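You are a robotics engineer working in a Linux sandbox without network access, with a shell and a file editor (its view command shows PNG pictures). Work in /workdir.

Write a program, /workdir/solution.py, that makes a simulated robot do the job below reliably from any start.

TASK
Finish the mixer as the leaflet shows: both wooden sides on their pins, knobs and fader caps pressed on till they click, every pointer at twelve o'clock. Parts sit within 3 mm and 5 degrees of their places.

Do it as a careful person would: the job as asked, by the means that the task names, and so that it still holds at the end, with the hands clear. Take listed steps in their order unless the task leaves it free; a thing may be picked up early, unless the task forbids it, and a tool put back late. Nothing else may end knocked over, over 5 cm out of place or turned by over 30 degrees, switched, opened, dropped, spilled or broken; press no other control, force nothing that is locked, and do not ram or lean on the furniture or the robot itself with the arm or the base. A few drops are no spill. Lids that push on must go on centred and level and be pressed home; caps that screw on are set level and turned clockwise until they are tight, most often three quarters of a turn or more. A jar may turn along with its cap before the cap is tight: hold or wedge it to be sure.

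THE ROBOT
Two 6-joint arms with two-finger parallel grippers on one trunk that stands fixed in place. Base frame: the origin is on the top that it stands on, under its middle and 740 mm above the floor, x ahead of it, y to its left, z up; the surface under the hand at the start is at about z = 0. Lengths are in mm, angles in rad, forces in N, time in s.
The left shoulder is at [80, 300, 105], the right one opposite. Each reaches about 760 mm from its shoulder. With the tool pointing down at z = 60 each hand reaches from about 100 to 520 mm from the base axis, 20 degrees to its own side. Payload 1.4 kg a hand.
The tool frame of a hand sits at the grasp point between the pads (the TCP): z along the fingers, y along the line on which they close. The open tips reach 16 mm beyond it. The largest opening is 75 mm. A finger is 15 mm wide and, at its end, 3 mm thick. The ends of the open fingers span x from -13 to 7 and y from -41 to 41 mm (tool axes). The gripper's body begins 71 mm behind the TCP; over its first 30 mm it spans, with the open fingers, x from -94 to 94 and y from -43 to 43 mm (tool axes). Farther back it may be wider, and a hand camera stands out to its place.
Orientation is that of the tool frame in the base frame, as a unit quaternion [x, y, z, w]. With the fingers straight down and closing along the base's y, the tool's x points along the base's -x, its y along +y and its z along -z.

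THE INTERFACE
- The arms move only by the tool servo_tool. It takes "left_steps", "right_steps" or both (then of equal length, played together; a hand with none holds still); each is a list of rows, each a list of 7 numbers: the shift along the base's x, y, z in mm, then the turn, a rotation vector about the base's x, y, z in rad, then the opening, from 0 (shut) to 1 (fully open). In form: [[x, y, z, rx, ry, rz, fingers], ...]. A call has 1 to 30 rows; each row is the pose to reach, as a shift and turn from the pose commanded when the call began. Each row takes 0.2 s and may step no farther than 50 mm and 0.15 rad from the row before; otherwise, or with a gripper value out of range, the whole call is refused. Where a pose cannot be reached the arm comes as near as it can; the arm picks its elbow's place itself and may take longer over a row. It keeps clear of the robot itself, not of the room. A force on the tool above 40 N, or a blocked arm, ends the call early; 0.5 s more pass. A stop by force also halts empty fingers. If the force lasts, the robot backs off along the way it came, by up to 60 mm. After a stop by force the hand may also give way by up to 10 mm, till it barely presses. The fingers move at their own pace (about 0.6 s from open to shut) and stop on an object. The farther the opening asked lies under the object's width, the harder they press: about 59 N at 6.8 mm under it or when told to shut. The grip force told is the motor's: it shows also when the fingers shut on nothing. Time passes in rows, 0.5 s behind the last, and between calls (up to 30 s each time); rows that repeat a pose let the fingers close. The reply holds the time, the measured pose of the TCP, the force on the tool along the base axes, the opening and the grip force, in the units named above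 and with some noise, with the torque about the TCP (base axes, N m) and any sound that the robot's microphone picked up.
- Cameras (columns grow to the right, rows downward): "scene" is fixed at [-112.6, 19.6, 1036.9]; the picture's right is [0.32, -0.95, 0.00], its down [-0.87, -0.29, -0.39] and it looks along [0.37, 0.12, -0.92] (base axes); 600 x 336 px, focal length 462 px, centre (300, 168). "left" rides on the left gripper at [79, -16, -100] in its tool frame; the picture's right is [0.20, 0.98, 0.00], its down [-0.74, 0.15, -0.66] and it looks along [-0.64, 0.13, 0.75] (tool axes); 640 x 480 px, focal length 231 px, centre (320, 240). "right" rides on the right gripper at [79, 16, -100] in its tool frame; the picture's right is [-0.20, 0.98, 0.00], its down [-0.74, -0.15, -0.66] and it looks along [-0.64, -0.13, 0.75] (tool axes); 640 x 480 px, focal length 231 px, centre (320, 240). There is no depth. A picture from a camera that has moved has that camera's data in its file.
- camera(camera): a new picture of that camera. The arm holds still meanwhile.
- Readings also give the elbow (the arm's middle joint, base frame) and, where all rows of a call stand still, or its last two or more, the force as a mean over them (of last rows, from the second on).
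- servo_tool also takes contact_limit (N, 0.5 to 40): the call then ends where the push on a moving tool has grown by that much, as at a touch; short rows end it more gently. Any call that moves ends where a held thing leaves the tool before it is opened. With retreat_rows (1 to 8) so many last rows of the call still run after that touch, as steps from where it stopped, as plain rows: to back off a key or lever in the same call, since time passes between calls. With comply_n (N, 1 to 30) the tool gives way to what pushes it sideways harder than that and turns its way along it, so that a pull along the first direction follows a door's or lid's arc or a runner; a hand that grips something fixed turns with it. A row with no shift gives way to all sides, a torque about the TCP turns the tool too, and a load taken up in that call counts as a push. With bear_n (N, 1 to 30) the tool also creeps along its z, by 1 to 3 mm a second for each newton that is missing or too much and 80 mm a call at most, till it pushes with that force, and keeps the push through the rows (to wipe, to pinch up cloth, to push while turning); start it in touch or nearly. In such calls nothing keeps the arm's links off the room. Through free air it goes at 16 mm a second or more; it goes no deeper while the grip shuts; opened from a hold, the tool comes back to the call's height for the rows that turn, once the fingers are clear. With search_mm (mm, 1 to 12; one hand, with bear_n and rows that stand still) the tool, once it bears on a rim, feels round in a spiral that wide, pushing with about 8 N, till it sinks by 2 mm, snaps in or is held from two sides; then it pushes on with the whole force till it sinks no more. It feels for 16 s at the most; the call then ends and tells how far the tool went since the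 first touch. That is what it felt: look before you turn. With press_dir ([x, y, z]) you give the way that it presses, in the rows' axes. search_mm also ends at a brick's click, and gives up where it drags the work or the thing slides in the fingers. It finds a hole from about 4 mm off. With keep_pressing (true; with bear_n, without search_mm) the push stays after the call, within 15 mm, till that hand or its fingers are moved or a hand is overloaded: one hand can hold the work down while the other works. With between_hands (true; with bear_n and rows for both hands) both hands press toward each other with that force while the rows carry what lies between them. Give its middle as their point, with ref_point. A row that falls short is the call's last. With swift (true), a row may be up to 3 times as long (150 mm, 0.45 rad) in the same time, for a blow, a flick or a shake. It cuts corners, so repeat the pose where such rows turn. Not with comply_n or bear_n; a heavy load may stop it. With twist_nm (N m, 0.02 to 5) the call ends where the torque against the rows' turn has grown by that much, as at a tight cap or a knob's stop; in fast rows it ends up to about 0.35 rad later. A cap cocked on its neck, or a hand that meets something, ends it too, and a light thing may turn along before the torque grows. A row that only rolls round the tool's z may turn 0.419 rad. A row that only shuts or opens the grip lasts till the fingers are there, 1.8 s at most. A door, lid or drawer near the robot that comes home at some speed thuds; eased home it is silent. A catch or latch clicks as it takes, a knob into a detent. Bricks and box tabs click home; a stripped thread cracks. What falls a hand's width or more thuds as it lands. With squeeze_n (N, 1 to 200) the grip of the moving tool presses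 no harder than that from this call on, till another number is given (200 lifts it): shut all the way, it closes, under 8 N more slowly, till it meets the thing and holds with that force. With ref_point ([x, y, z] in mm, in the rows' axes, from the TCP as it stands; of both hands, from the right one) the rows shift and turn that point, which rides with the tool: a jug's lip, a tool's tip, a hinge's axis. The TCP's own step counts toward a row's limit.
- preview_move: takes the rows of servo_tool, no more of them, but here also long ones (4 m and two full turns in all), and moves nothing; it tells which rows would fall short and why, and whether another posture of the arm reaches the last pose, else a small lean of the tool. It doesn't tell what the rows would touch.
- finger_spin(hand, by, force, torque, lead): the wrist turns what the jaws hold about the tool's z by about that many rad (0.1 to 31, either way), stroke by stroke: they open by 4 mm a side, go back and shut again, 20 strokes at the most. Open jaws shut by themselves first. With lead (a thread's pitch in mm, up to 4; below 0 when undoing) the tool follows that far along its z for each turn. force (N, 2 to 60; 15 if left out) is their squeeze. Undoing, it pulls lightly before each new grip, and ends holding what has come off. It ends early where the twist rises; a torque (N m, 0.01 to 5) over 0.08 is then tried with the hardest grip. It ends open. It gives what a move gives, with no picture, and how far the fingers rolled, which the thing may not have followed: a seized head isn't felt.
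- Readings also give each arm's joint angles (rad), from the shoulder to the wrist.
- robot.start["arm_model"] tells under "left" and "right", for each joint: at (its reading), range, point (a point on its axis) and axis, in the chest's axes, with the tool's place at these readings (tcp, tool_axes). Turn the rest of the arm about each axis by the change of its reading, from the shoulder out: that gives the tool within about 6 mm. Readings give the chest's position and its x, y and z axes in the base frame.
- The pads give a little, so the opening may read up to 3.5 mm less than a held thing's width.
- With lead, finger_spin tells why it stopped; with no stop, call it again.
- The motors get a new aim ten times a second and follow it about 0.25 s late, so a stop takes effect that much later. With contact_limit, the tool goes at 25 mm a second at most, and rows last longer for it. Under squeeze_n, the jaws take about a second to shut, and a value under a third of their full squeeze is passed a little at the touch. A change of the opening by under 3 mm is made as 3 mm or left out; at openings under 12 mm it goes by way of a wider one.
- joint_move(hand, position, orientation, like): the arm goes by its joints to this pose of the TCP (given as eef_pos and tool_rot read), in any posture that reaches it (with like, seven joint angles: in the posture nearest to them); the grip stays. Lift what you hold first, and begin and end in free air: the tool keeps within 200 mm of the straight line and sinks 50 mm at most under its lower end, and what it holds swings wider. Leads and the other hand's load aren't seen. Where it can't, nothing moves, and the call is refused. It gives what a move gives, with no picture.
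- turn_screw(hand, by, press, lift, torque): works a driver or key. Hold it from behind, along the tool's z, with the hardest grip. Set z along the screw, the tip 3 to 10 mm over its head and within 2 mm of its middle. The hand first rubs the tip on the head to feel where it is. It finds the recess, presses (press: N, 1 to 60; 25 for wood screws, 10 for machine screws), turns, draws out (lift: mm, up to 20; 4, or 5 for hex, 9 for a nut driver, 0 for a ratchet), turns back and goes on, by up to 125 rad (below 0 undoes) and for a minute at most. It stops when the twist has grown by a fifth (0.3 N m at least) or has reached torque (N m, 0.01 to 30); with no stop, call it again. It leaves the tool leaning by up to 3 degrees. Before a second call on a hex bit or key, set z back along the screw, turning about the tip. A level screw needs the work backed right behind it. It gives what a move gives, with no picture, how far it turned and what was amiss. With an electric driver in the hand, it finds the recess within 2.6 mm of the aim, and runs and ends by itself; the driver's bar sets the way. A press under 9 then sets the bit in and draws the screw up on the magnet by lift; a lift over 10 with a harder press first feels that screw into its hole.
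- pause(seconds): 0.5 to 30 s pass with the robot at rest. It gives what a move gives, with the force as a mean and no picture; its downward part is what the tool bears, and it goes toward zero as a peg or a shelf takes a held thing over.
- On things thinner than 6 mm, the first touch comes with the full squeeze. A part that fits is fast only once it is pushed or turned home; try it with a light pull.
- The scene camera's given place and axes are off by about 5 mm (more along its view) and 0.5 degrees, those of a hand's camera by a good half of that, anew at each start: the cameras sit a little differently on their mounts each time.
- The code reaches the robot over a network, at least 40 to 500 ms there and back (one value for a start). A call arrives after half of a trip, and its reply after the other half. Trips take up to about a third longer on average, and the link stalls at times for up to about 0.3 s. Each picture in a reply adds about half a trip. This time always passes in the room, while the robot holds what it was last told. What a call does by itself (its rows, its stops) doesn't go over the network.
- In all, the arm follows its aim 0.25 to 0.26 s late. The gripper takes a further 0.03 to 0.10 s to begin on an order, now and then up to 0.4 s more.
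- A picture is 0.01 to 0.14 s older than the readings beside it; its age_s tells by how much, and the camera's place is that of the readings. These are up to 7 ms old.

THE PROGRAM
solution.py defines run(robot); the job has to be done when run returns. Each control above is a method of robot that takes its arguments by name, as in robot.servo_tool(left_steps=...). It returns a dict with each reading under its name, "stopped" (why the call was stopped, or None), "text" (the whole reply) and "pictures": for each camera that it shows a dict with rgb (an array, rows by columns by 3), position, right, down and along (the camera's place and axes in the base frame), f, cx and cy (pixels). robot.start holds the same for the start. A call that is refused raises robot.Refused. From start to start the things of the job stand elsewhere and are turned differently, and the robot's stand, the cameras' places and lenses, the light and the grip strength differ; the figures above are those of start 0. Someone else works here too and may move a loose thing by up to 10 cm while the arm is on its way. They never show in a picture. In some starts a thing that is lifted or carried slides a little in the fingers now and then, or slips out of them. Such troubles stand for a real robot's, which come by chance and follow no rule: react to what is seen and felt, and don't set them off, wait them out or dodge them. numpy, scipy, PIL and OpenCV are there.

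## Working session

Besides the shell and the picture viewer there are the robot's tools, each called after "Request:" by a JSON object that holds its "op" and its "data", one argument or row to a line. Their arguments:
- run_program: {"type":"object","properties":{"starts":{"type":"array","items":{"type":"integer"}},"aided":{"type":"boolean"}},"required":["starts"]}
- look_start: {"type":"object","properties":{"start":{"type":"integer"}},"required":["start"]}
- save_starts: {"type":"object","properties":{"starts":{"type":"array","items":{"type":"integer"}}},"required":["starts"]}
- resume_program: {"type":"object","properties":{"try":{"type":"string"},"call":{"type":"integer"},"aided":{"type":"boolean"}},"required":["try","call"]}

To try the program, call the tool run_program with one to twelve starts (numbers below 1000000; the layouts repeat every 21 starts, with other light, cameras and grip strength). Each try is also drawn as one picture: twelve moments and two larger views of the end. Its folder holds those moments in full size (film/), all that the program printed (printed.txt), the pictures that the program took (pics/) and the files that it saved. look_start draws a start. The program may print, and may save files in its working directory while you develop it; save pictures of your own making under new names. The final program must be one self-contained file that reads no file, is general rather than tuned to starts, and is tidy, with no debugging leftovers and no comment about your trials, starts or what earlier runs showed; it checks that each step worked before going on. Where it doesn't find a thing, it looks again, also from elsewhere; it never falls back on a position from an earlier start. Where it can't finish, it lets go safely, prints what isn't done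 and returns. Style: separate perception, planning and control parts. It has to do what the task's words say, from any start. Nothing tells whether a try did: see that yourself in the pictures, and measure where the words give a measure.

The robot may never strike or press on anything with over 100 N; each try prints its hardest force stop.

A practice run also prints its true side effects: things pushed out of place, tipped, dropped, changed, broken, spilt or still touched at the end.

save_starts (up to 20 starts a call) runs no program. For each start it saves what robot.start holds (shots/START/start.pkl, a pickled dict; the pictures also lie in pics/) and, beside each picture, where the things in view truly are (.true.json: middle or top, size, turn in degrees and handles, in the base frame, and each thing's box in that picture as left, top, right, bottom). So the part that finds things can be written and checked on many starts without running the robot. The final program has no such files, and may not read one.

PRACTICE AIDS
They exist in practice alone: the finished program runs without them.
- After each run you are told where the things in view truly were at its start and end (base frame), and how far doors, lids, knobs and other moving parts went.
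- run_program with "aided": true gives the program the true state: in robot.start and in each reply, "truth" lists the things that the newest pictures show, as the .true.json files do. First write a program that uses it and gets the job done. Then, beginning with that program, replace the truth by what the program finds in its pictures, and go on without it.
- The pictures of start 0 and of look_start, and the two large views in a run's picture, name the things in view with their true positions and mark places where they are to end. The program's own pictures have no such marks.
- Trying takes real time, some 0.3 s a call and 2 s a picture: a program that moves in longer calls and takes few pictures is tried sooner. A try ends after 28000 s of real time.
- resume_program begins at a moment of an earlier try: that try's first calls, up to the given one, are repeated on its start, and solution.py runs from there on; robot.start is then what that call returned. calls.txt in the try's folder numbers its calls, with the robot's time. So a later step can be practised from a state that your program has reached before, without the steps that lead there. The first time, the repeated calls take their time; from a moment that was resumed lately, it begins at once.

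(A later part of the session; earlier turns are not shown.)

View /workdir/tmp/a.png

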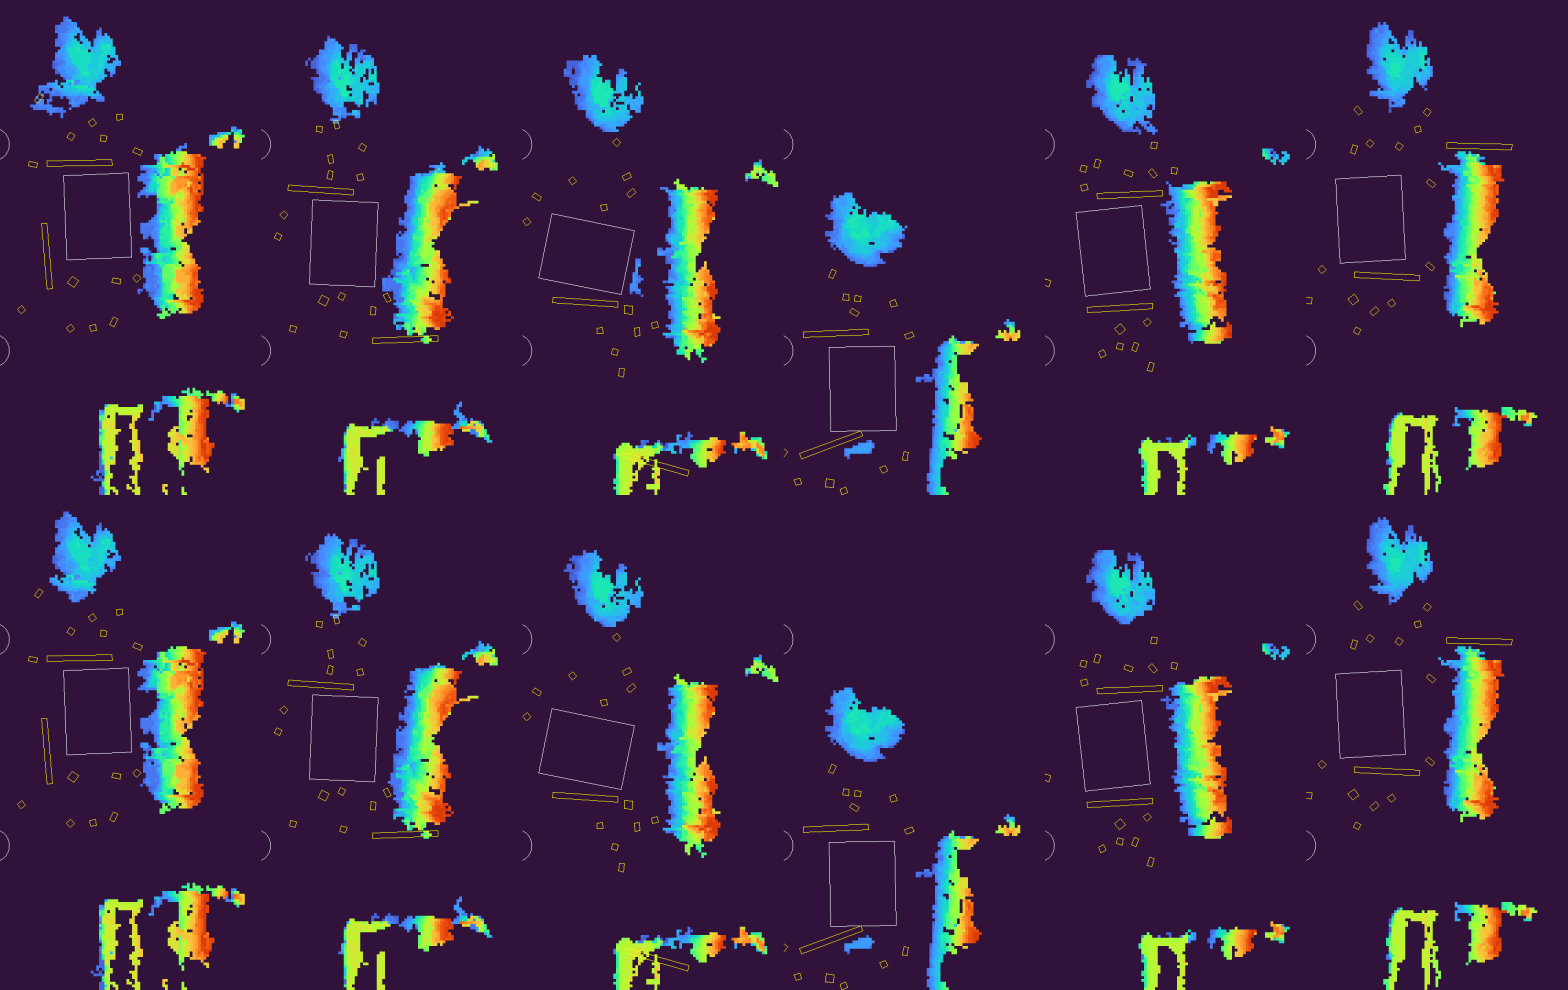

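```bash
cd /workdir; wc -l src/*.py; cat src/a_geometry.py src/b_robot.py src/c_job.py
```

```text
  102 src/a_geometry.py
  210 src/b_robot.py
   63 src/c_job.py
  610 src/d_percep.py
  261 src/e_plan.py
  124 src/f_control.py
  355 src/g_job.py
 1725 total
"""Finish the mixer: both wooden sides, then the knobs, then the fader caps.

The print on the mixer's faceplate is the measuring standard. The hand cameras
calibrate the arms against it, and each part is lined up with its pin, shaft or
lever in a picture that shows both the held part and that print.

Lengths are in mm and angles in rad. A pose is a 4 x 4 matrix; most functions
take stacks of them. Sections: geometry, robot model, job model, perception,
planning, control, the job.
"""
import itertools
from contextlib import contextmanager
from dataclasses import dataclass
from functools import cached_property

import cv2
import numpy as np
from scipy import ndimage
from scipy.optimize import linear_sum_assignment
from scipy.spatial import cKDTree
from scipy.spatial.transform import Rotation

X, Y, Z = 0, 1, 2
rad = np.radians


class Fault(Exception):
    """A step did not go as planned."""


# =============================================================================
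# Geometry
# =============================================================================

def shift(x=0.0, y=0.0, z=0.0):
    x, y, z = np.broadcast_arrays(x, y, z)
    pose = np.zeros(x.shape + (4, 4)) + np.eye(4)
    pose[..., X, 3], pose[..., Y, 3], pose[..., Z, 3] = x, y, z
    return pose


def turn(axis, angle):
    pose = np.zeros(np.shape(angle) + (4, 4)) + np.eye(4)
    i, j = (axis + 1) % 3, (axis + 2) % 3
    pose[..., i, i] = pose[..., j, j] = np.cos(angle)
    pose[..., j, i], pose[..., i, j] = np.sin(angle), -np.sin(angle)
    return pose


def make_pose(rotation, position):
    pose = shift(*np.moveaxis(np.asarray(position, float), -1, 0))
    pose[..., :3, :3] = rotation
    return pose


def invert(pose):
    back = np.swapaxes(pose[..., :3, :3], -1, -2)
    return make_pose(back, -(back @ pose[..., :3, 3:])[..., 0])


def apply(pose, points):
    """Points (n x 3) moved by a pose, or by each of a stack of poses."""
    return np.asarray(points) @ np.swapaxes(pose[..., :3, :3], -1, -2) + pose[..., None, :3, 3]


def from_twist(twist):
    """The pose of a rotation vector followed by a shift (six numbers)."""
    twist = np.array(twist, float)
    return make_pose(Rotation.from_rotvec(twist[..., :3]).as_matrix(), twist[..., 3:])


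def to_twist(pose):
    rotation = Rotation.from_matrix(pose[..., :3, :3]).as_rotvec()
    return np.concatenate([rotation, pose[..., :3, 3]], -1)


def wrap(angle, period=2 * np.pi):
    return (angle + period / 2) % period - period / 2


def yaw_of(pose):
    return np.arctan2(pose[..., Y, X], pose[..., X, X])


def norm(vectors):
    return np.linalg.norm(vectors, axis=-1)


def ring(radius, z, count=40):
    angles = np.arange(count) * 2 * np.pi / count
    return np.c_[radius * np.cos(angles), radius * np.sin(angles), np.full(count, z)]


def rectangle(half_x, half_y, z):
    return np.array([[half_x, half_y, z], [-half_x, half_y, z],
                     [-half_x, -half_y, z], [half_x, -half_y, z]], float)


def lattice(*axes):
    """Every combination of the given values, one per row."""
    return np.stack(np.meshgrid(*axes, indexing="ij"), -1).reshape(-1, len(axes)).astype(float)


# =============================================================================
# Robot model
# =============================================================================

SIDES = {"left": 1, "right": -1}
JOINT_LOW = np.array([-2.583, -1.536, 0.30, -1.536, -1.536, -2.059])
JOINT_HIGH = np.array([2.583, 2.059, 3.054, 1.536, 1.536, 2.059])
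SHOULDER_OUT, UPPER_ARM, FOREARM, WRIST_LINK = 20.0, 264.0, (245.0, 60.0), 74.0
DOWN = turn(Y, np.pi)
FLANGE = shift(-44.0, 0, -166.3) @ DOWN
LINK_WEIGHTS = ((1, (0, 0, 132), 14.7), (2, (122, 0, 30), 9.8), (3, (0, 0, -37), 4.4),
                (4, (0, 0, 0), 3.9), (5, (-5, 0, -70), 7.8))    # link, centre, N
JOINT_STIFFNESS = np.array([80, 80, 80, 10, 10, 10])           # N m per rad
POLE = np.array([-15.0, 0.0])
FULL_OPENING = 75.0
FINGERTIP = 16.0
FINGER_SECTIONS = ((16, -7, 3), (-10, -28, 7), (-30, -46, 16), (-52, -68, 25),
                   (-70, -94, 25))                              # z, back edge x, thickness
FINGER_FRONT = 6.0


def arm_base(side):
    return shift(60.0, 300.0 * side, 105.0)


def link_frames(q):
    """The frames of the six links and of the tool, relative to the arm's base."""
    q = np.moveaxis(np.asarray(q, float), -1, 0)
    steps = (turn(Z, q[0]), shift(SHOULDER_OUT) @ turn(Y, q[1]),
             shift(z=UPPER_ARM) @ turn(Y, q[2] - np.pi / 2),
             shift(FOREARM[0], 0, FOREARM[1]) @ turn(Y, q[3] - np.pi / 2),
             shift(z=-WRIST_LINK) @ turn(X, q[4]), turn(Z, q[5]), FLANGE)
    return list(itertools.accumulate(steps, np.matmul))


def forward(q):
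    return link_frames(q)[-1]


def inverse(tool):
    """Joint angles for a tool pose relative to the arm's base; NaN if out of reach."""
    wrist = tool @ invert(FLANGE)
    x, y, z = np.moveaxis(wrist[..., :3, 3], -1, 0)
    swing = np.arctan2(y, x)
    rest = turn(Z, -swing) @ wrist
    pitch = np.arctan2(rest[..., 0, 2], rest[..., 2, 2])
    lean = -np.arcsin(np.clip(rest[..., 1, 2], -1, 1))
    roll = np.arctan2(rest[..., 1, 0], rest[..., 1, 1])
    out = np.hypot(x, y) - SHOULDER_OUT + WRIST_LINK * np.sin(pitch)
    up = z + WRIST_LINK * np.cos(pitch)
    forearm = np.hypot(*FOREARM)
    cosine = (out ** 2 + up ** 2 - UPPER_ARM ** 2 - forearm ** 2) / (2 * UPPER_ARM * forearm)
    bend = np.arccos(np.where(abs(cosine) < 1, cosine, np.nan))
    shoulder = np.arctan2(out, up) - np.arctan2(forearm * np.sin(bend), UPPER_ARM + forearm * np.cos(bend))
    elbow = bend + np.arctan2(FOREARM[1], FOREARM[0])
    return np.stack([swing, shoulder, elbow, pitch + np.pi - shoulder - elbow, lean, roll], -1)


def joint_margin(q):
    """How far the joints are from their nearest limit; negative if out of reach."""
    return np.nan_to_num(np.minimum(q - JOINT_LOW, JOINT_HIGH - q).min(-1), nan=-1.0)


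def gravity_torques(q, weights=LINK_WEIGHTS):
    frames = link_frames(q)
    torques = np.zeros(np.shape(q))
    for link, centre, weight in weights:
        point = apply(frames[link], [centre])[..., 0, :]
        for joint, axis in enumerate((Z, Y, Y, Y, X, Z)[:link + 1]):
            arm, along = point - frames[joint][..., :3, 3], frames[joint][..., :3, axis]
            torques[..., joint] += weight * (arm[..., X] * along[..., Y] - arm[..., Y] * along[..., X]) / 1000
    return torques


def tool_attitude(heading, pitch=0.0):
    """Fingers down with the camera looking along the heading, then pitched forward."""
    return turn(Z, heading) @ turn(Y, -np.asarray(pitch)) @ DOWN


def camera_mount(side):
    axes = np.array([[0.203 * side, -0.739, -0.642], [0.979, 0.154 * side, 0.133 * side], [0, -0.656, 0.755]])
    return make_pose(Rotation.from_matrix(axes).as_matrix(), [78.5, -16.2 * side, -100.5])


def finger_corners(opening, side):
    """Corners of one finger in the tool frame, four for each cross-section."""
    return np.array([[(x, side * (opening / 2 + t), z) for x in (back, FINGER_FRONT) for t in (0, thick)]
                     for z, back, thick in FINGER_SECTIONS], float)


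def hand_points(opening, side):
    """Points on the hand's surface in the tool frame, for collision checks."""
    points = []
    for finger in SIDES.values():
        corners = finger_corners(opening, finger)
        corners = np.concatenate([corners, (corners[:, 1:2] + corners[:, 3:]) / 2], 1)
        points += [np.linspace(a, b, 4, endpoint=False).reshape(-1, 3) for a, b in zip(corners, corners[1:])]
    half = max(43.0, opening / 2 + 25)
    points.append(lattice(np.linspace(-94, 6, 6), np.linspace(-half, half, 5), [-71]))
    points.append(lattice([-94, -44, 6], [-half, half], [-101]))
    points.append(lattice([66, 100], np.array([-15, 15]) - 16 * side, [-95, -128]))
    points += [ring(32, z, 8) + [-44, 0, 0] for z in (-135, -170)]
    return np.vstack(points)


def wrist_points(q):
    """Points around the wrist motors and under the forearm, relative to the arm's base."""
    frames = link_frames(q)
    return np.concatenate([apply(frames[3], lattice([-40, 72], [-35, 35], [-100, -35, 30])),
                           apply(frames[2], lattice([90, 150, 210], [-35, 35], [25]))], -2)


def body_clearance(points):
    """For each set of points, the rough gap to the zones that the robot keeps free around its bases and pole."""
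    gaps = [norm(points[..., :2] - POLE) - 45]
    for side in SIDES.values():
        local = abs(points - arm_base(side)[:3, 3] * [1, 1, 0])
        gaps.append(norm(np.maximum(local - [7, 77, 40], 0)) - 37)
        gaps.append(np.hypot(norm(local[..., :2]), np.maximum(local[..., Z] - 130, 0)) - 59)
    return np.min(gaps, (0, -1))


def pole_clearance(side, q):
    """For each posture, how much nearer the robot lets forearm and wrist come to its pole."""
    spine = apply(arm_base(side) @ link_frames(q)[2], np.linspace(0, [FOREARM[0], 0, FOREARM[1]], 7))
    return norm(spine[..., :2] - POLE).min(-1) - 108


class Calibration:
    """Kalman filter for where the arms and the mixer truly are.

    For each arm the state holds the pose of its base, joint offsets, joint sag
    under gravity and the pose of the camera on its mount. The mixer's x, y and
    yaw come last.
    """

    ARM_SPREAD = np.r_[[0.02] * 3, [5.0] * 3, 0.02, 0.02, 0.02, 0.03, 0.04, 0.03,
                       0, 0.0015, 0.002, 0.005, 0.015, 0, [0.006] * 3, 2.0, 2.0, 3.5]
    SIZE = len(ARM_SPREAD)
    JOINT_NOISE = np.array([1.5, 1.0, 1.0, 1.2, 1.2, 1.2]) * 1e-3

    def __init__(self):
        self.state = np.zeros(2 * self.SIZE + 3)
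        self.covariance = np.diag(np.r_[self.ARM_SPREAD, self.ARM_SPREAD, 0, 0, 0] ** 2)

    def _first(self, side):
        return 0 if side > 0 else self.SIZE

    def _arm(self, side, state=None):
        state = self.state if state is None else state
        return np.split(state[..., self._first(side):self._first(side) + self.SIZE], 4, -1)

    def base(self, side):
        return arm_base(side) @ from_twist(self._arm(side)[0])

    def tool(self, side, q, state=None):
        """The true tool pose at these joint readings."""
        base, offsets, sag, _ = self._arm(side, state)
        return arm_base(side) @ from_twist(base) @ forward(q + offsets + sag * gravity_torques(q))

    def eye(self, side, state=None):
        """The camera's pose in the tool frame."""
        return camera_mount(side) @ from_twist(self._arm(side, state)[3])

    def camera(self, side, q, state=None):
        return self.tool(side, q, state) @ self.eye(side, state)

    def face(self, state=None):
        """The pose of the mixer's faceplate."""
        x, y, yaw = np.moveaxis((self.state if state is None else state)[..., -3:], -1, 0)
        return shift(x, y, FACE_HEIGHT) @ turn(Z, yaw)

    def joints(self, side, tool):
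        """The joint readings at which the tool truly has this pose."""
        _, offsets, sag, _ = self._arm(side)
        unsagged = inverse(invert(self.base(side)) @ tool) - offsets
        return unsagged - sag * gravity_torques(unsagged - sag * gravity_torques(unsagged))

    def set_mixer(self, pose):
        """Forget where the mixer was, and start from this rough pose."""
        self.state[-3:] = pose[X, 3], pose[Y, 3], yaw_of(pose)
        self.covariance[-3:] = self.covariance[:, -3:] = 0
        self.covariance[-3:, -3:] = np.diag([30.0, 30.0, 0.2]) ** 2

    def _correct(self, side, errors_of, noise):
        """One iterated Kalman step on a measurement's errors, given as a function of states."""
        state, step = self.state, 1e-5
        for _ in range(3):
            errors = errors_of(np.vstack([state, state + step * np.eye(len(state))]))
            slope = (errors[1:] - errors[0]).T / step
            by_joint = slope[:, self._first(side) + 6:self._first(side) + 12] * self.JOINT_NOISE
            spread = slope @ self.covariance @ slope.T + by_joint @ by_joint.T + noise
            surprise = np.linalg.solve(spread, errors[0] + slope @ (self.state - state))
            state = self.state - self.covariance @ slope.T @ surprise
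        gain = self.covariance @ slope.T
        self.state, self.covariance = state, self.covariance - gain @ np.linalg.solve(spread, gain.T)
        return surprise

    def note_face(self, side, q, seen, seen_covariance):
        """Take in the faceplate's pose as a camera saw it; returns that pose, refined."""
        def errors_of(states):
            return to_twist(invert(self.camera(side, q, states)) @ self.face(states) @ invert(seen))

        self.covariance[-3:, -3:] += np.diag([0.15, 0.15, 0.0005]) ** 2
        return from_twist(seen_covariance @ self._correct(side, errors_of, seen_covariance)) @ seen

    def note_touch(self, side, q, point, height, spread):
        """Take in that a point of the tool frame rests on something at this height."""
        self._correct(side, lambda states: apply(self.tool(side, q, states), [point])[..., Z] - height, spread ** 2)


# =============================================================================
# Job model. The faceplate frame has x to the right, y toward twelve o'clock
# and z up. A part's frame lies in the middle of its underside; a knob's pointer
# and the long edges of caps and sides run along y.
# =============================================================================

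FACE_HEIGHT = 48.0
FACE_HALF = (105.0, 95.0)
PLATE_HALF = (122.5, 95.0)
CHANNELS = (-82.0, -42.0, -2.0, 38.0, 80.0)
KNOB_ROWS = {"red": [(x, 68.0) for x in CHANNELS[:4]], "blue": [(x, 26.0) for x in CHANNELS[:4]],
             "yellow": [(CHANNELS[4], 47.0)]}
FADER_TRAVEL = (-76.0, -10.0)
TICK_PITCH = 7.5
BLADE_HALF = 4.0


def printed_marks():
    """Centres of the ticks beside the faders and of the dots around the shafts."""
    marks = [(x + side * 10.5, -73 + TICK_PITCH * k) for x in CHANNELS for side in (-1, 1) for k in range(9)]
    for colour, shafts in KNOB_ROWS.items():
        radius = 16.5 if colour == "yellow" else 13.5
        marks += [(x + radius * np.sin(a), y + radius * np.cos(a))
                  for x, y in shafts for a in rad(27) * np.arange(-5, 6)]
    return np.c_[marks, np.zeros(len(marks))]


MARKS = printed_marks()


@dataclass(eq=False)
class Kind:
    """A sort of part. Its places are on the faceplate; a cap's y is where its lever is found."""
    colour: str
    form: str
    corners: np.ndarray
    places: list
    entry: float        # height of its underside over the faceplate when it meets its pin, shaft or lever
    seat: float         # the same when it is home

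    def __post_init__(self):
        self.name = f"{self.colour} {self.form}"
        self.half = abs(self.corners).max(0) * [1, 1, 0.5]
        self.height = 2 * self.half[Z]
        self.period = 2 * np.pi if self.form == "knob" else np.pi


def knob(colour, radius):
    corners = np.vstack([ring(radius + 0.1, 0), ring(radius - 0.8, 17.2), ring(radius - 1.6, 18)])
    return Kind(colour, "knob", corners, KNOB_ROWS[colour], 12.5, 1.5)


def cap(colour, channels):
    corners = np.vstack([rectangle(7, 12, 0), rectangle(6.5, 11.5, 13.4), rectangle(5.9, 10.9, 14)])
    return Kind(colour, "cap", corners, [(x, np.mean(FADER_TRAVEL)) for x in channels], 10.0, 1.5)


SIDE_PANEL = Kind("walnut", "side", np.vstack([rectangle(8, 95, 0), rectangle(8, 95, 52.5), rectangle(6.5, 93.5, 54)]),
                  [(-114.0, 0.0), (114.0, 0.0)], -20.0, -42.5)
STEPS = (SIDE_PANEL, knob("red", 8.5), knob("blue", 8.5), knob("yellow", 11.5),
         cap("white", CHANNELS[:4]), cap("green", CHANNELS[4:]))
```

```bash
cd /workdir; cat src/e_plan.py src/f_control.py
```

```text
# =============================================================================
# Planning
# =============================================================================

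LOOK_HEIGHT = 25.0          # of the hand over its grasp, for the last look at a part
LINE_UP_HEIGHT = 23.0       # of a held part over the faceplate, for the look that aims it
CARRY_HEIGHT = 105.0        # of a carried part over the table
RELAY_COST = 10.0
HIGH_RING = rad(np.linspace(90, -90, 7)), 290, 300, rad(30)     # swings, radius, height and pitch of a sweep
LOW_RING = rad(np.linspace(-90, 90, 6)), 200, 165, rad(8)


def ring_posture(swing, radius, z, pitch):
    """Joint angles that put the hand straight out from its base."""
    return inverse(turn(Z, swing) @ shift(radius, 0, z - arm_base(1)[Z, 3]) @ tool_attitude(0, pitch))


def sweep_postures(side, swings, *ring):
    return ring_posture(side * swings, *ring)


def parked(side):
    return ring_posture(1.2 * side, 220, 230, rad(25))


def tucked(q):
    """The same swing and roll, with the hand drawn in and up."""
    return np.r_[ring_posture(q[0], 235, 190, rad(18))[:5], q[5]]


@dataclass
class Grasps:
    """Ways to hold a kind of part: the tool's pose in the part's frame, the opening to take it with, and costs."""
    poses: np.ndarray
    openings: np.ndarray
    carry_costs: np.ndarray
    fit_costs: np.ndarray


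def grasps_of(kind):
    """Knobs and caps are held with the fingertips level with their undersides, sides by their top edge.

    A grasp that is askew or far off the middle will do to move a part, but not to fit it.
    """
    pitches, spares = rad([0, -12, 12, -24, 24, 34]), [18, 11]
    if kind is SIDE_PANEL:
        options, tips = lattice(rad([90, 270]), pitches, spares, [-15, 15, -45, 45, -75, 75]), kind.height - 10
    else:
        options, tips = lattice(rad(np.arange(0, 360, 15)), pitches, spares, [0]), 0
    heading, pitch, spare, offset = options.T
    attitude = tool_attitude(0, pitch)
    lowest = apply(attitude, finger_corners(0, 1).reshape(-1, 3))[..., Z].min(-1)
    pads = apply(attitude, [[0, 0, 9]])[:, 0, X]
    widths = np.ptp(apply(turn(Z, -heading), kind.corners)[..., Y], axis=-1).round()
    askew = (abs(np.sin(2 * heading)) > 0.1) & (kind.form == "cap")
    carry_costs = (pitch / rad(24)) ** 2 + (offset / 50) ** 2 + (widths > widths.min() + 2) + 3 * askew + 2 * (spare < 18)
    fit_costs = np.where(askew | (abs(offset) > 20), np.inf, (np.maximum(pitch, 0) / rad(10)) ** 2 + 3 * (offset > 0))
    poses = turn(Z, heading) @ shift(offset - pads, 0, tips - lowest) @ attitude
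    return Grasps(poses, widths + spare, carry_costs, fit_costs)


GRASPS = {kind: grasps_of(kind) for kind in STEPS}


@dataclass
class Move:
    """One arm takes a part to its slot, or else to a free place on the table from which it can get there."""
    side: int
    part: Part
    choice: int                 # which of the grasps
    cost: float
    slot: Slot
    flip: float = 0.0           # the part's turn on the slot; symmetric parts go on either way round
    place: np.ndarray = None

    def __post_init__(self):
        self.kind = self.part.kind
        self.grasp, self.opening = GRASPS[self.kind].poses[self.choice], GRASPS[self.kind].openings[self.choice]


def marks_in_view(eye, tools):
    """How many of the faceplate's marks the camera sees past the fingers, at tool poses in its frame."""
    rays = apply(invert(tools), MARKS) - eye[:3, 3]
    directions = rays @ eye[:3, :3]
    framed = (abs(directions[..., :2]) < directions[..., 2:] * [1.3, 0.98]).all(-1)
    at_fingers = eye[:3, 3] + rays * (eye[X, 3] - FINGER_FRONT) / np.maximum(-rays[..., :1], 1e-3)
    hidden = (at_fingers[..., Z] < 30) & (abs(at_fingers[..., Y]) < 14 + 0.45 * abs(FINGERTIP - at_fingers[..., Z]))
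    return (framed & ~hidden & (norm(rays) < 240)).sum(-1)


class Planner:
    """Chooses arms, grasps and paths. Costs grow as the hand nears a thing or a joint nears its limit."""

    def __init__(self, scene):
        self.scene, self.calibration = scene, scene.calibration
        self.sides = []
        self.setbacks = []      # (side, tool pose) where something went wrong

    @contextmanager
    def attempt(self, move):
        """If the steps within fail, later plans shun this way of taking the part."""
        try:
            yield
        except Fault:
            self.setbacks.append((move.side, move.part.pose @ move.grasp))
            raise

    # ---- Single poses and paths ----

    def clearance(self, side, q, opening, load=np.zeros((0, 3)), **options):
        """For each posture, the arm's gap to the nearest thing. The load is given as points in the tool frame."""
        points = np.concatenate([apply(forward(q), np.vstack([hand_points(opening, side), load])), wrist_points(q)], -2)
        points = apply(arm_base(side), points)
        true_points = apply(self.calibration.tool(side, q) @ invert(arm_base(side) @ forward(q)), points)
        own = np.minimum(body_clearance(points), pole_clearance(side, q))
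        return np.minimum(self.scene.clearance(true_points, **options), own / 2 + 5)

    def costs(self, side, tools, openings, lift, **options):
        """The cost of working at each tool pose and lifting straight up from it."""
        q = self.calibration.joints(side, tools)
        margins = np.minimum(joint_margin(q), joint_margin(self.calibration.joints(side, shift(z=lift) @ tools)))
        gaps = np.full(len(tools), -np.inf)
        for opening in np.unique(openings):
            chosen = (margins > 0.04) & (openings == opening)
            if chosen.any():
                gaps[chosen] = self.clearance(side, q[chosen], opening, **options)
        costs = (np.maximum(0.15 - margins, 0) / 0.06) ** 2 + (np.maximum(10 - gaps, 0) / 3) ** 2
        for setback in (tool for arm, tool in self.setbacks if arm == side):
            difference = to_twist(invert(setback) @ tools)
            angles = norm(difference[:, :3])
            costs += (norm(difference[:, 3:]) < 18) * (2 + 5 * (angles < 0.35) + 30 * (angles < 0.1))
        return np.where(gaps > 0, costs, np.inf)

    def above(self, side, tool, rise, opening):
        """Joint angles that far over a tool pose, leaning and shifted as little as reach and room allow."""
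        out = tool[:2, 3] - arm_base(side)[:2, 3]
        radial = turn(Z, np.arctan2(out[Y], out[X]))
        lean, outward = lattice(rad(np.arange(-12, 41, 4)), [0, 20, 45, -15, -30, -50, -80, -120]).T
        moves = radial @ shift(outward, 0, rise) @ turn(Y, -lean) @ invert(radial)
        q = self.calibration.joints(side, shift(*tool[:3, 3]) @ moves @ shift(*-tool[:3, 3]) @ tool)
        q = np.clip(q[np.isfinite(q).all(-1)], JOINT_LOW + 0.05, JOINT_HIGH - 0.05)
        errors = to_twist(invert(shift(z=rise) @ tool) @ self.calibration.tool(side, q))
        too_low = np.maximum(tool[Z, 3] + rise - self.calibration.tool(side, q)[:, Z, 3], 0)
        return q[np.argmin(10 * norm(errors[:, :3]) + norm(errors[:, 3:]) / 10 + too_low / 2
                           + np.maximum(12 - self.clearance(side, q, opening), 0))]

    def climb(self, side, tool, rise, opening):
        """Joint waypoints from just over a tool pose up to that far over it."""
        return [self.calibration.joints(side, shift(z=LOOK_HEIGHT) @ tool),
                *(self.above(side, tool, step, opening) for step in np.arange(rise, 50, -40)[::-1])]

    def route(self, side, start, goal, opening, load=np.zeros((0, 3))):
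        """Joint waypoints to the goal: straight if that is clear, else by way of tucked postures."""
        routes, ends = [], np.array([start, goal])
        rolled = np.c_[ends[:, :5], ends[::-1, 5]]
        for vias in ([], [tucked(goal)], [tucked(start)], [tucked(start), tucked(goal)], [rolled[0]], [rolled[1]],
                     [tucked(start), tucked(rolled[1])], [tucked(rolled[0]), tucked(goal)]):
            stops = [start, *vias, goal]
            q = np.vstack([np.linspace(a, b, 16) for a, b in zip(stops, stops[1:])])
            lowest = apply(self.calibration.tool(side, q), np.vstack([hand_points(opening, side), load]))[..., Z].min(-1)
            gaps = np.minimum(self.clearance(side, q, opening, load), lowest - 20)
            routes.append((min(gaps.min(), 22, gaps[0] - 3, gaps[-1] - 3) - len(vias), stops[1:]))
        return max(routes, key=lambda route: route[0])[1]

    def calibration_postures(self, side, count=7):
        """Postures that differ as much as possible and show the faceplate from near by."""
        middle = self.calibration.face()[:3, 3]
        out = middle - arm_base(side)[:3, 3]
        options = lattice(rad([-80, -40, 0, 40, 80]), rad([0, 15, 30, 50]), [180, 230], [-50, 0, 50], [-50, 0, 50])
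        tools = tool_attitude(np.arctan2(out[Y], out[X]) + options[:, 0], options[:, 1])
        cameras = tools @ camera_mount(side)
        sight = cameras[:, :3, :3] @ [0, -0.485, 0.875]
        tools[:, :3, 3] = middle + options[:, [3, 4, 2]] * [1, 1, 0] - options[:, 2:3] * sight - cameras[:, :3, 3]
        q = self.calibration.joints(side, tools)
        hands = apply(tools, hand_points(0, side))
        usable = (joint_margin(q) > 0.1) & (hands[..., X].max(-1) < middle[X] + 100) & (hands[..., Z].min(-1) > 100)
        usable[usable] = self.clearance(side, q[usable], 0) > 15 if usable.any() else False
        options, q = options[usable], q[usable]
        if len(q) < count:
            return []
        chosen = [np.argmin(abs(options) @ [100, 100, 1, 0.7, 0.7])]
        while len(chosen) < count:
            chosen.append(np.argmax(norm((q[:, None] - q[chosen]) * [2, 1, 1, 1, 1, 0.5]).min(1)))
        return [q[chosen[0]], *sorted(q[chosen[1:]], key=lambda posture: posture[5])]

    # ---- Whole moves ----

    def pick_costs(self, side, part, poses=None, chosen=slice(None)):
        """The cost of each grasp on a part where it stands, or at each of other poses."""
        grasps = GRASPS[part.kind]
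        tools = (part.pose if poses is None else poses[:, None]) @ grasps.poses[chosen]
        openings = np.broadcast_to(grasps.openings[chosen], tools.shape[:-2])
        costs = self.costs(side, tools.reshape(-1, 4, 4), openings.ravel(), LOOK_HEIGHT, ignore=part)
        return costs.reshape(openings.shape) + grasps.carry_costs[chosen]

    def fit_costs(self, side, slot):
        """The cost of fitting a part with each grasp, and the flip that goes with it."""
        kind, grasps = slot.kind, GRASPS[slot.kind]
        flips, costs = np.arange(0, 6, kind.period), []
        openings = np.minimum(grasps.openings, grasps.openings.min() + 10)
        for flip in flips:
            tools = shift(slot.x, slot.y, kind.seat) @ turn(Z, flip) @ grasps.poses
            lift = LINE_UP_HEIGHT - kind.seat
            marks = marks_in_view(self.calibration.eye(side), shift(z=lift) @ tools)
            costs.append(self.costs(side, self.calibration.face() @ tools, openings, lift, fitting=True)
                         + grasps.fit_costs + (np.maximum(70 - marks, 0) / 20) ** 2)
        return np.min(costs, 0), flips[np.argmin(costs, 0)]

    def free_place(self, part, putting, taking=None):
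        """A clear place near the mixer to stand a part on, with its cost.

        Putting and taking each give a side and a cost for each grasp; the grasp to put it with is returned too.
        """
        kind, face = part.kind, self.calibration.face()
        spots = lattice(np.arange(100, 460, 20), np.arange(-700, 700, 20), [0])
        spots = spots[self.scene.clearance(spots[:, None], ignore=part) > 38]
        for side, _ in filter(None, (putting, taking)):
            spots = spots[norm(spots - arm_base(side)[:3, 3]) < 490]
        spots = spots[np.argsort(norm(spots - face[:3, 3]))[:75:3]]
        poses = (shift(*spots.T)[:, None] @ turn(Z, rad(np.arange(0, 360, 30)))).reshape(-1, 4, 4)
        body = lattice([-1, 1], np.linspace(-1, 1, 11), [0.3, 2]) * kind.half
        poses = poses[self.scene.clearance(apply(poses, body), ignore=part) > 22]
        if not len(poses):
            return np.inf, None, None
        total, grasps = norm(poses[:, :3, 3] - face[:3, 3]) / 100, []
        for side, costs in filter(None, (putting, taking)):
            chosen = np.argsort(costs)[:3]
            table = self.pick_costs(side, part, poses, chosen) + costs[chosen]
            total = total + table.min(1)
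            grasps.append(chosen[table.argmin(1)])
        return total.min(), poses[total.argmin()], grasps[0][total.argmin()]

    def place_to_rest(self, move):
        """Where to stand a part that is held for this move; at worst where it came from."""
        costs = np.where(np.arange(len(GRASPS[move.kind].poses)) == move.choice, 0, np.inf)
        cost, place, _ = self.free_place(move.part, (move.side, costs))
        return place if cost < np.inf else move.part.pose

    def next_move(self, parts, slots, busy_side):
        """The move to make first, in the cheapest way of bringing these parts to these slots; or None."""
        picks = np.array([[self.pick_costs(side, part) for side in self.sides] for part in parts])
        fits, flips = np.moveaxis([[self.fit_costs(side, slot) for side in self.sides] for slot in slots], 2, 0)
        picks += 0.5 * (np.array(self.sides) != busy_side)[:, None]
        direct = picks[:, None] + fits
        relayed = picks.min((1, 2))[:, None] + fits.min((1, 2)) + RELAY_COST
        best = np.minimum(direct.min((2, 3)), relayed)
        for i, j in sorted(zip(*linear_sum_assignment(np.minimum(best, 1e3))), key=lambda pair: best[pair]):
            arm, grasp = np.unravel_index(direct[i, j].argmin(), picks[i].shape)
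            moves = [Move(self.sides[arm], parts[i], grasp, direct[i, j, arm, grasp], slots[j], flips[j, arm, grasp])]
            if relayed[i, j] < moves[0].cost:
                giver, taker = picks[i].min(1).argmin(), fits[j].min(1).argmin()
                cost, place, grasp = self.free_place(parts[i], (self.sides[giver], picks[i, giver]),
                                                     (self.sides[taker], fits[j, taker]))
                if place is not None:
                    moves.append(Move(self.sides[giver], parts[i], grasp, cost + RELAY_COST, slots[j], place=place))
            move = min(moves, key=lambda move: move.cost)
            if move.cost < np.inf:
                return move
        return None


# =============================================================================
# Control
# =============================================================================

class Arm:
    """One arm: its latest readings, and the pose from which its next move is counted."""

    ROW_SHIFT, ROW_TURN, ROWS_PER_CALL = 46.0, 0.14, 22
    FRICTION_BAND = np.array([7, 13, -11, 8, -9, 8]) * 1e-3

    def __init__(self, robot, name, calibration):
        self.robot, self.name, self.side, self.calibration = robot, name, SIDES[name], calibration
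        self.clicked = False        # whether a part has clicked home, and not come off again since
        self._read(robot.start)
        self.aim, self.grip = forward(self.q), self.opening

    def _read(self, reply):
        a = reply[f"{self.name}_joint angles"]
        tool = forward([-self.side * a[0], a[1], a[3], a[4], self.side * (a[5] - np.pi / 2), self.side * a[6]])
        tool[:3, 3] = np.array(reply[f"{self.name}_eef_pos"]) - arm_base(self.side)[:3, 3]
        self.q = inverse(tool)
        self.opening = reply[f"{self.name}_opening"]
        heard = reply.get("heard") or ""
        if "snap" in heard or "pop" in heard:
            self.clicked = heard.rfind("snap") > heard.rfind("pop")
        self.reply = reply  #DBG

    @property
    def tool(self):
        return self.calibration.tool(self.side, self.q)

    def joints(self, tool, heights=0.0):
        return self.calibration.joints(self.side, shift(z=heights) @ tool)

    def _poses(self, waypoints):
        """Tool poses through the waypoints, by straight lines in joint space, one for each row."""
        if joint_margin(waypoints).min() < -0.02:
            raise Fault("a pose is out of reach")
        last, poses = inverse(self.aim), []
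        for q in np.clip(waypoints, JOINT_LOW + 0.01, JOINT_HIGH - 0.01):
            for count in itertools.count(1):
                line = forward(np.linspace(last, q, count + 1))
                steps = to_twist(invert(line[:-1]) @ line[1:])
                if norm(steps[:, :3]).max() < self.ROW_TURN and norm(steps[:, 3:]).max() < self.ROW_SHIFT:
                    break
            last = q
            poses += list(line[1:])
        return np.array(poses)

    def _rows(self, poses):
        turns = Rotation.from_matrix(poses[:, :3, :3] @ self.aim[:3, :3].T).as_rotvec()
        rows = np.c_[poses[:, :3, 3] - self.aim[:3, 3], turns, np.full(len(poses), self.grip / FULL_OPENING)]
        return {f"{self.name}_steps": rows.tolist()}

    def can_reach(self, waypoints):
        """Whether the robot itself agrees to go there, and to shake at the last two waypoints."""
        shaken = self._shaken(np.repeat(waypoints[-2:], 2, 0), np.array([3, 3, 1.5, 1.5]))
        rows = self._rows(self._poses(np.vstack([waypoints[:-1], shaken]))[-self.ROWS_PER_CALL:])
        return self.robot.preview_move(**rows)["text"].startswith("every row is in reach")

    def move(self, waypoints, grip=None):
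        """Run through joint waypoints."""
        self.grip = self.grip if grip is None else min(grip, FULL_OPENING)
        poses = self._poses(np.atleast_2d(waypoints))
        for chunk in np.split(poses, range(len(poses) - self.ROWS_PER_CALL, 0, -self.ROWS_PER_CALL)[::-1]):
            try:
                reply = self.robot.servo_tool(**self._rows(chunk))
            except self.robot.Refused as refusal:
                raise Fault(str(refusal))
            self._read(reply)
            self.aim = chunk[-1]
            if reply.get("heard") or reply["stopped"]: log("  heard", reply.get("heard"), "stopped", reply["stopped"])  #DBG
            if reply["stopped"] or "out of reach" in reply["text"]:
                log("  text", self.q.round(2).tolist(), self.opening, remarks(reply))  #DBG
                self.aim = forward(self.q)
                raise Fault(reply["stopped"] or "the arm fell short")

        self.move([inverse(self.aim)] * 2, opening)

    def _shaken(self, path, strengths):
        """A joint path with a to-and-fro on top that keeps the joints from sticking."""
        if joint_margin(path).min() < 0:
            raise Fault("a pose is out of reach")
        shaken = path + ((-1.0) ** np.arange(len(strengths)) * strengths)[:, None] * self.FRICTION_BAND
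        return np.vstack([np.clip(shaken, JOINT_LOW, JOINT_HIGH), path[-1]])

    def settle(self, waypoints, grip=None):
        """Move through free air; a fading shake then brings the joints to the middle of their friction and play."""
        waypoints = np.atleast_2d(waypoints)
        self.move(np.vstack([waypoints, self._shaken(waypoints[-1:], np.linspace(3, 0.5, 12))]), grip)
        self.aim = forward(self.q)

    def lower(self, tool, heights):
        """Shake the tool down through these heights over a pose. Returns the height that it got to."""
        strengths = np.r_[2.2, 1.8, np.full(len(heights), 1.3)][:len(heights)]
        self.move(self._shaken(self.joints(tool, np.r_[heights, [heights[-1]] * 3]), np.r_[strengths, 1.2, 0.9, 0.6]))
        return self.tool[Z, 3] - tool[Z, 3]

    def touch_down(self, tool):
        """Lower the tool toward a pose until it rests on something. Returns at what height over the pose."""
        for heights in ([21, 17, 13, 9, 6, 3, 0, -2, -4], [-6, -8], [-10, -12]):
            height = self.lower(tool, heights)
            if height > heights[-1] + 2:
                return height
        raise Fault("the table was not felt")

    def press(self, tool, point, force):
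        """Push straight down with a point of the tool frame, then ease off.

        The joints are soft, so each is aimed past its place by as much as its share of the push bends it.
        """
        q = self.joints(tool, -2.0)
        pushing = np.clip(q + gravity_torques(q, [(6, point, force)]) / JOINT_STIFFNESS, JOINT_LOW, JOINT_HIGH)
        self.move(np.vstack([np.linspace(inverse(self.aim), pushing, 9)[1:], pushing]))
        log("  press", force, self.clicked, tw(invert(tool) @ self.tool), self.reply[self.name + "_wrist_force"])  #DBG
        self.move(np.linspace(pushing, 0.9 * self.q + 0.1 * pushing, 6)[1:])
        log("  eased", tw(invert(tool) @ self.tool))  #DBG

    def look(self):
        picture = self.robot.camera(camera=self.name)["pictures"][self.name]
        return View(picture, self.side, self.q, self.opening, self.calibration)
```

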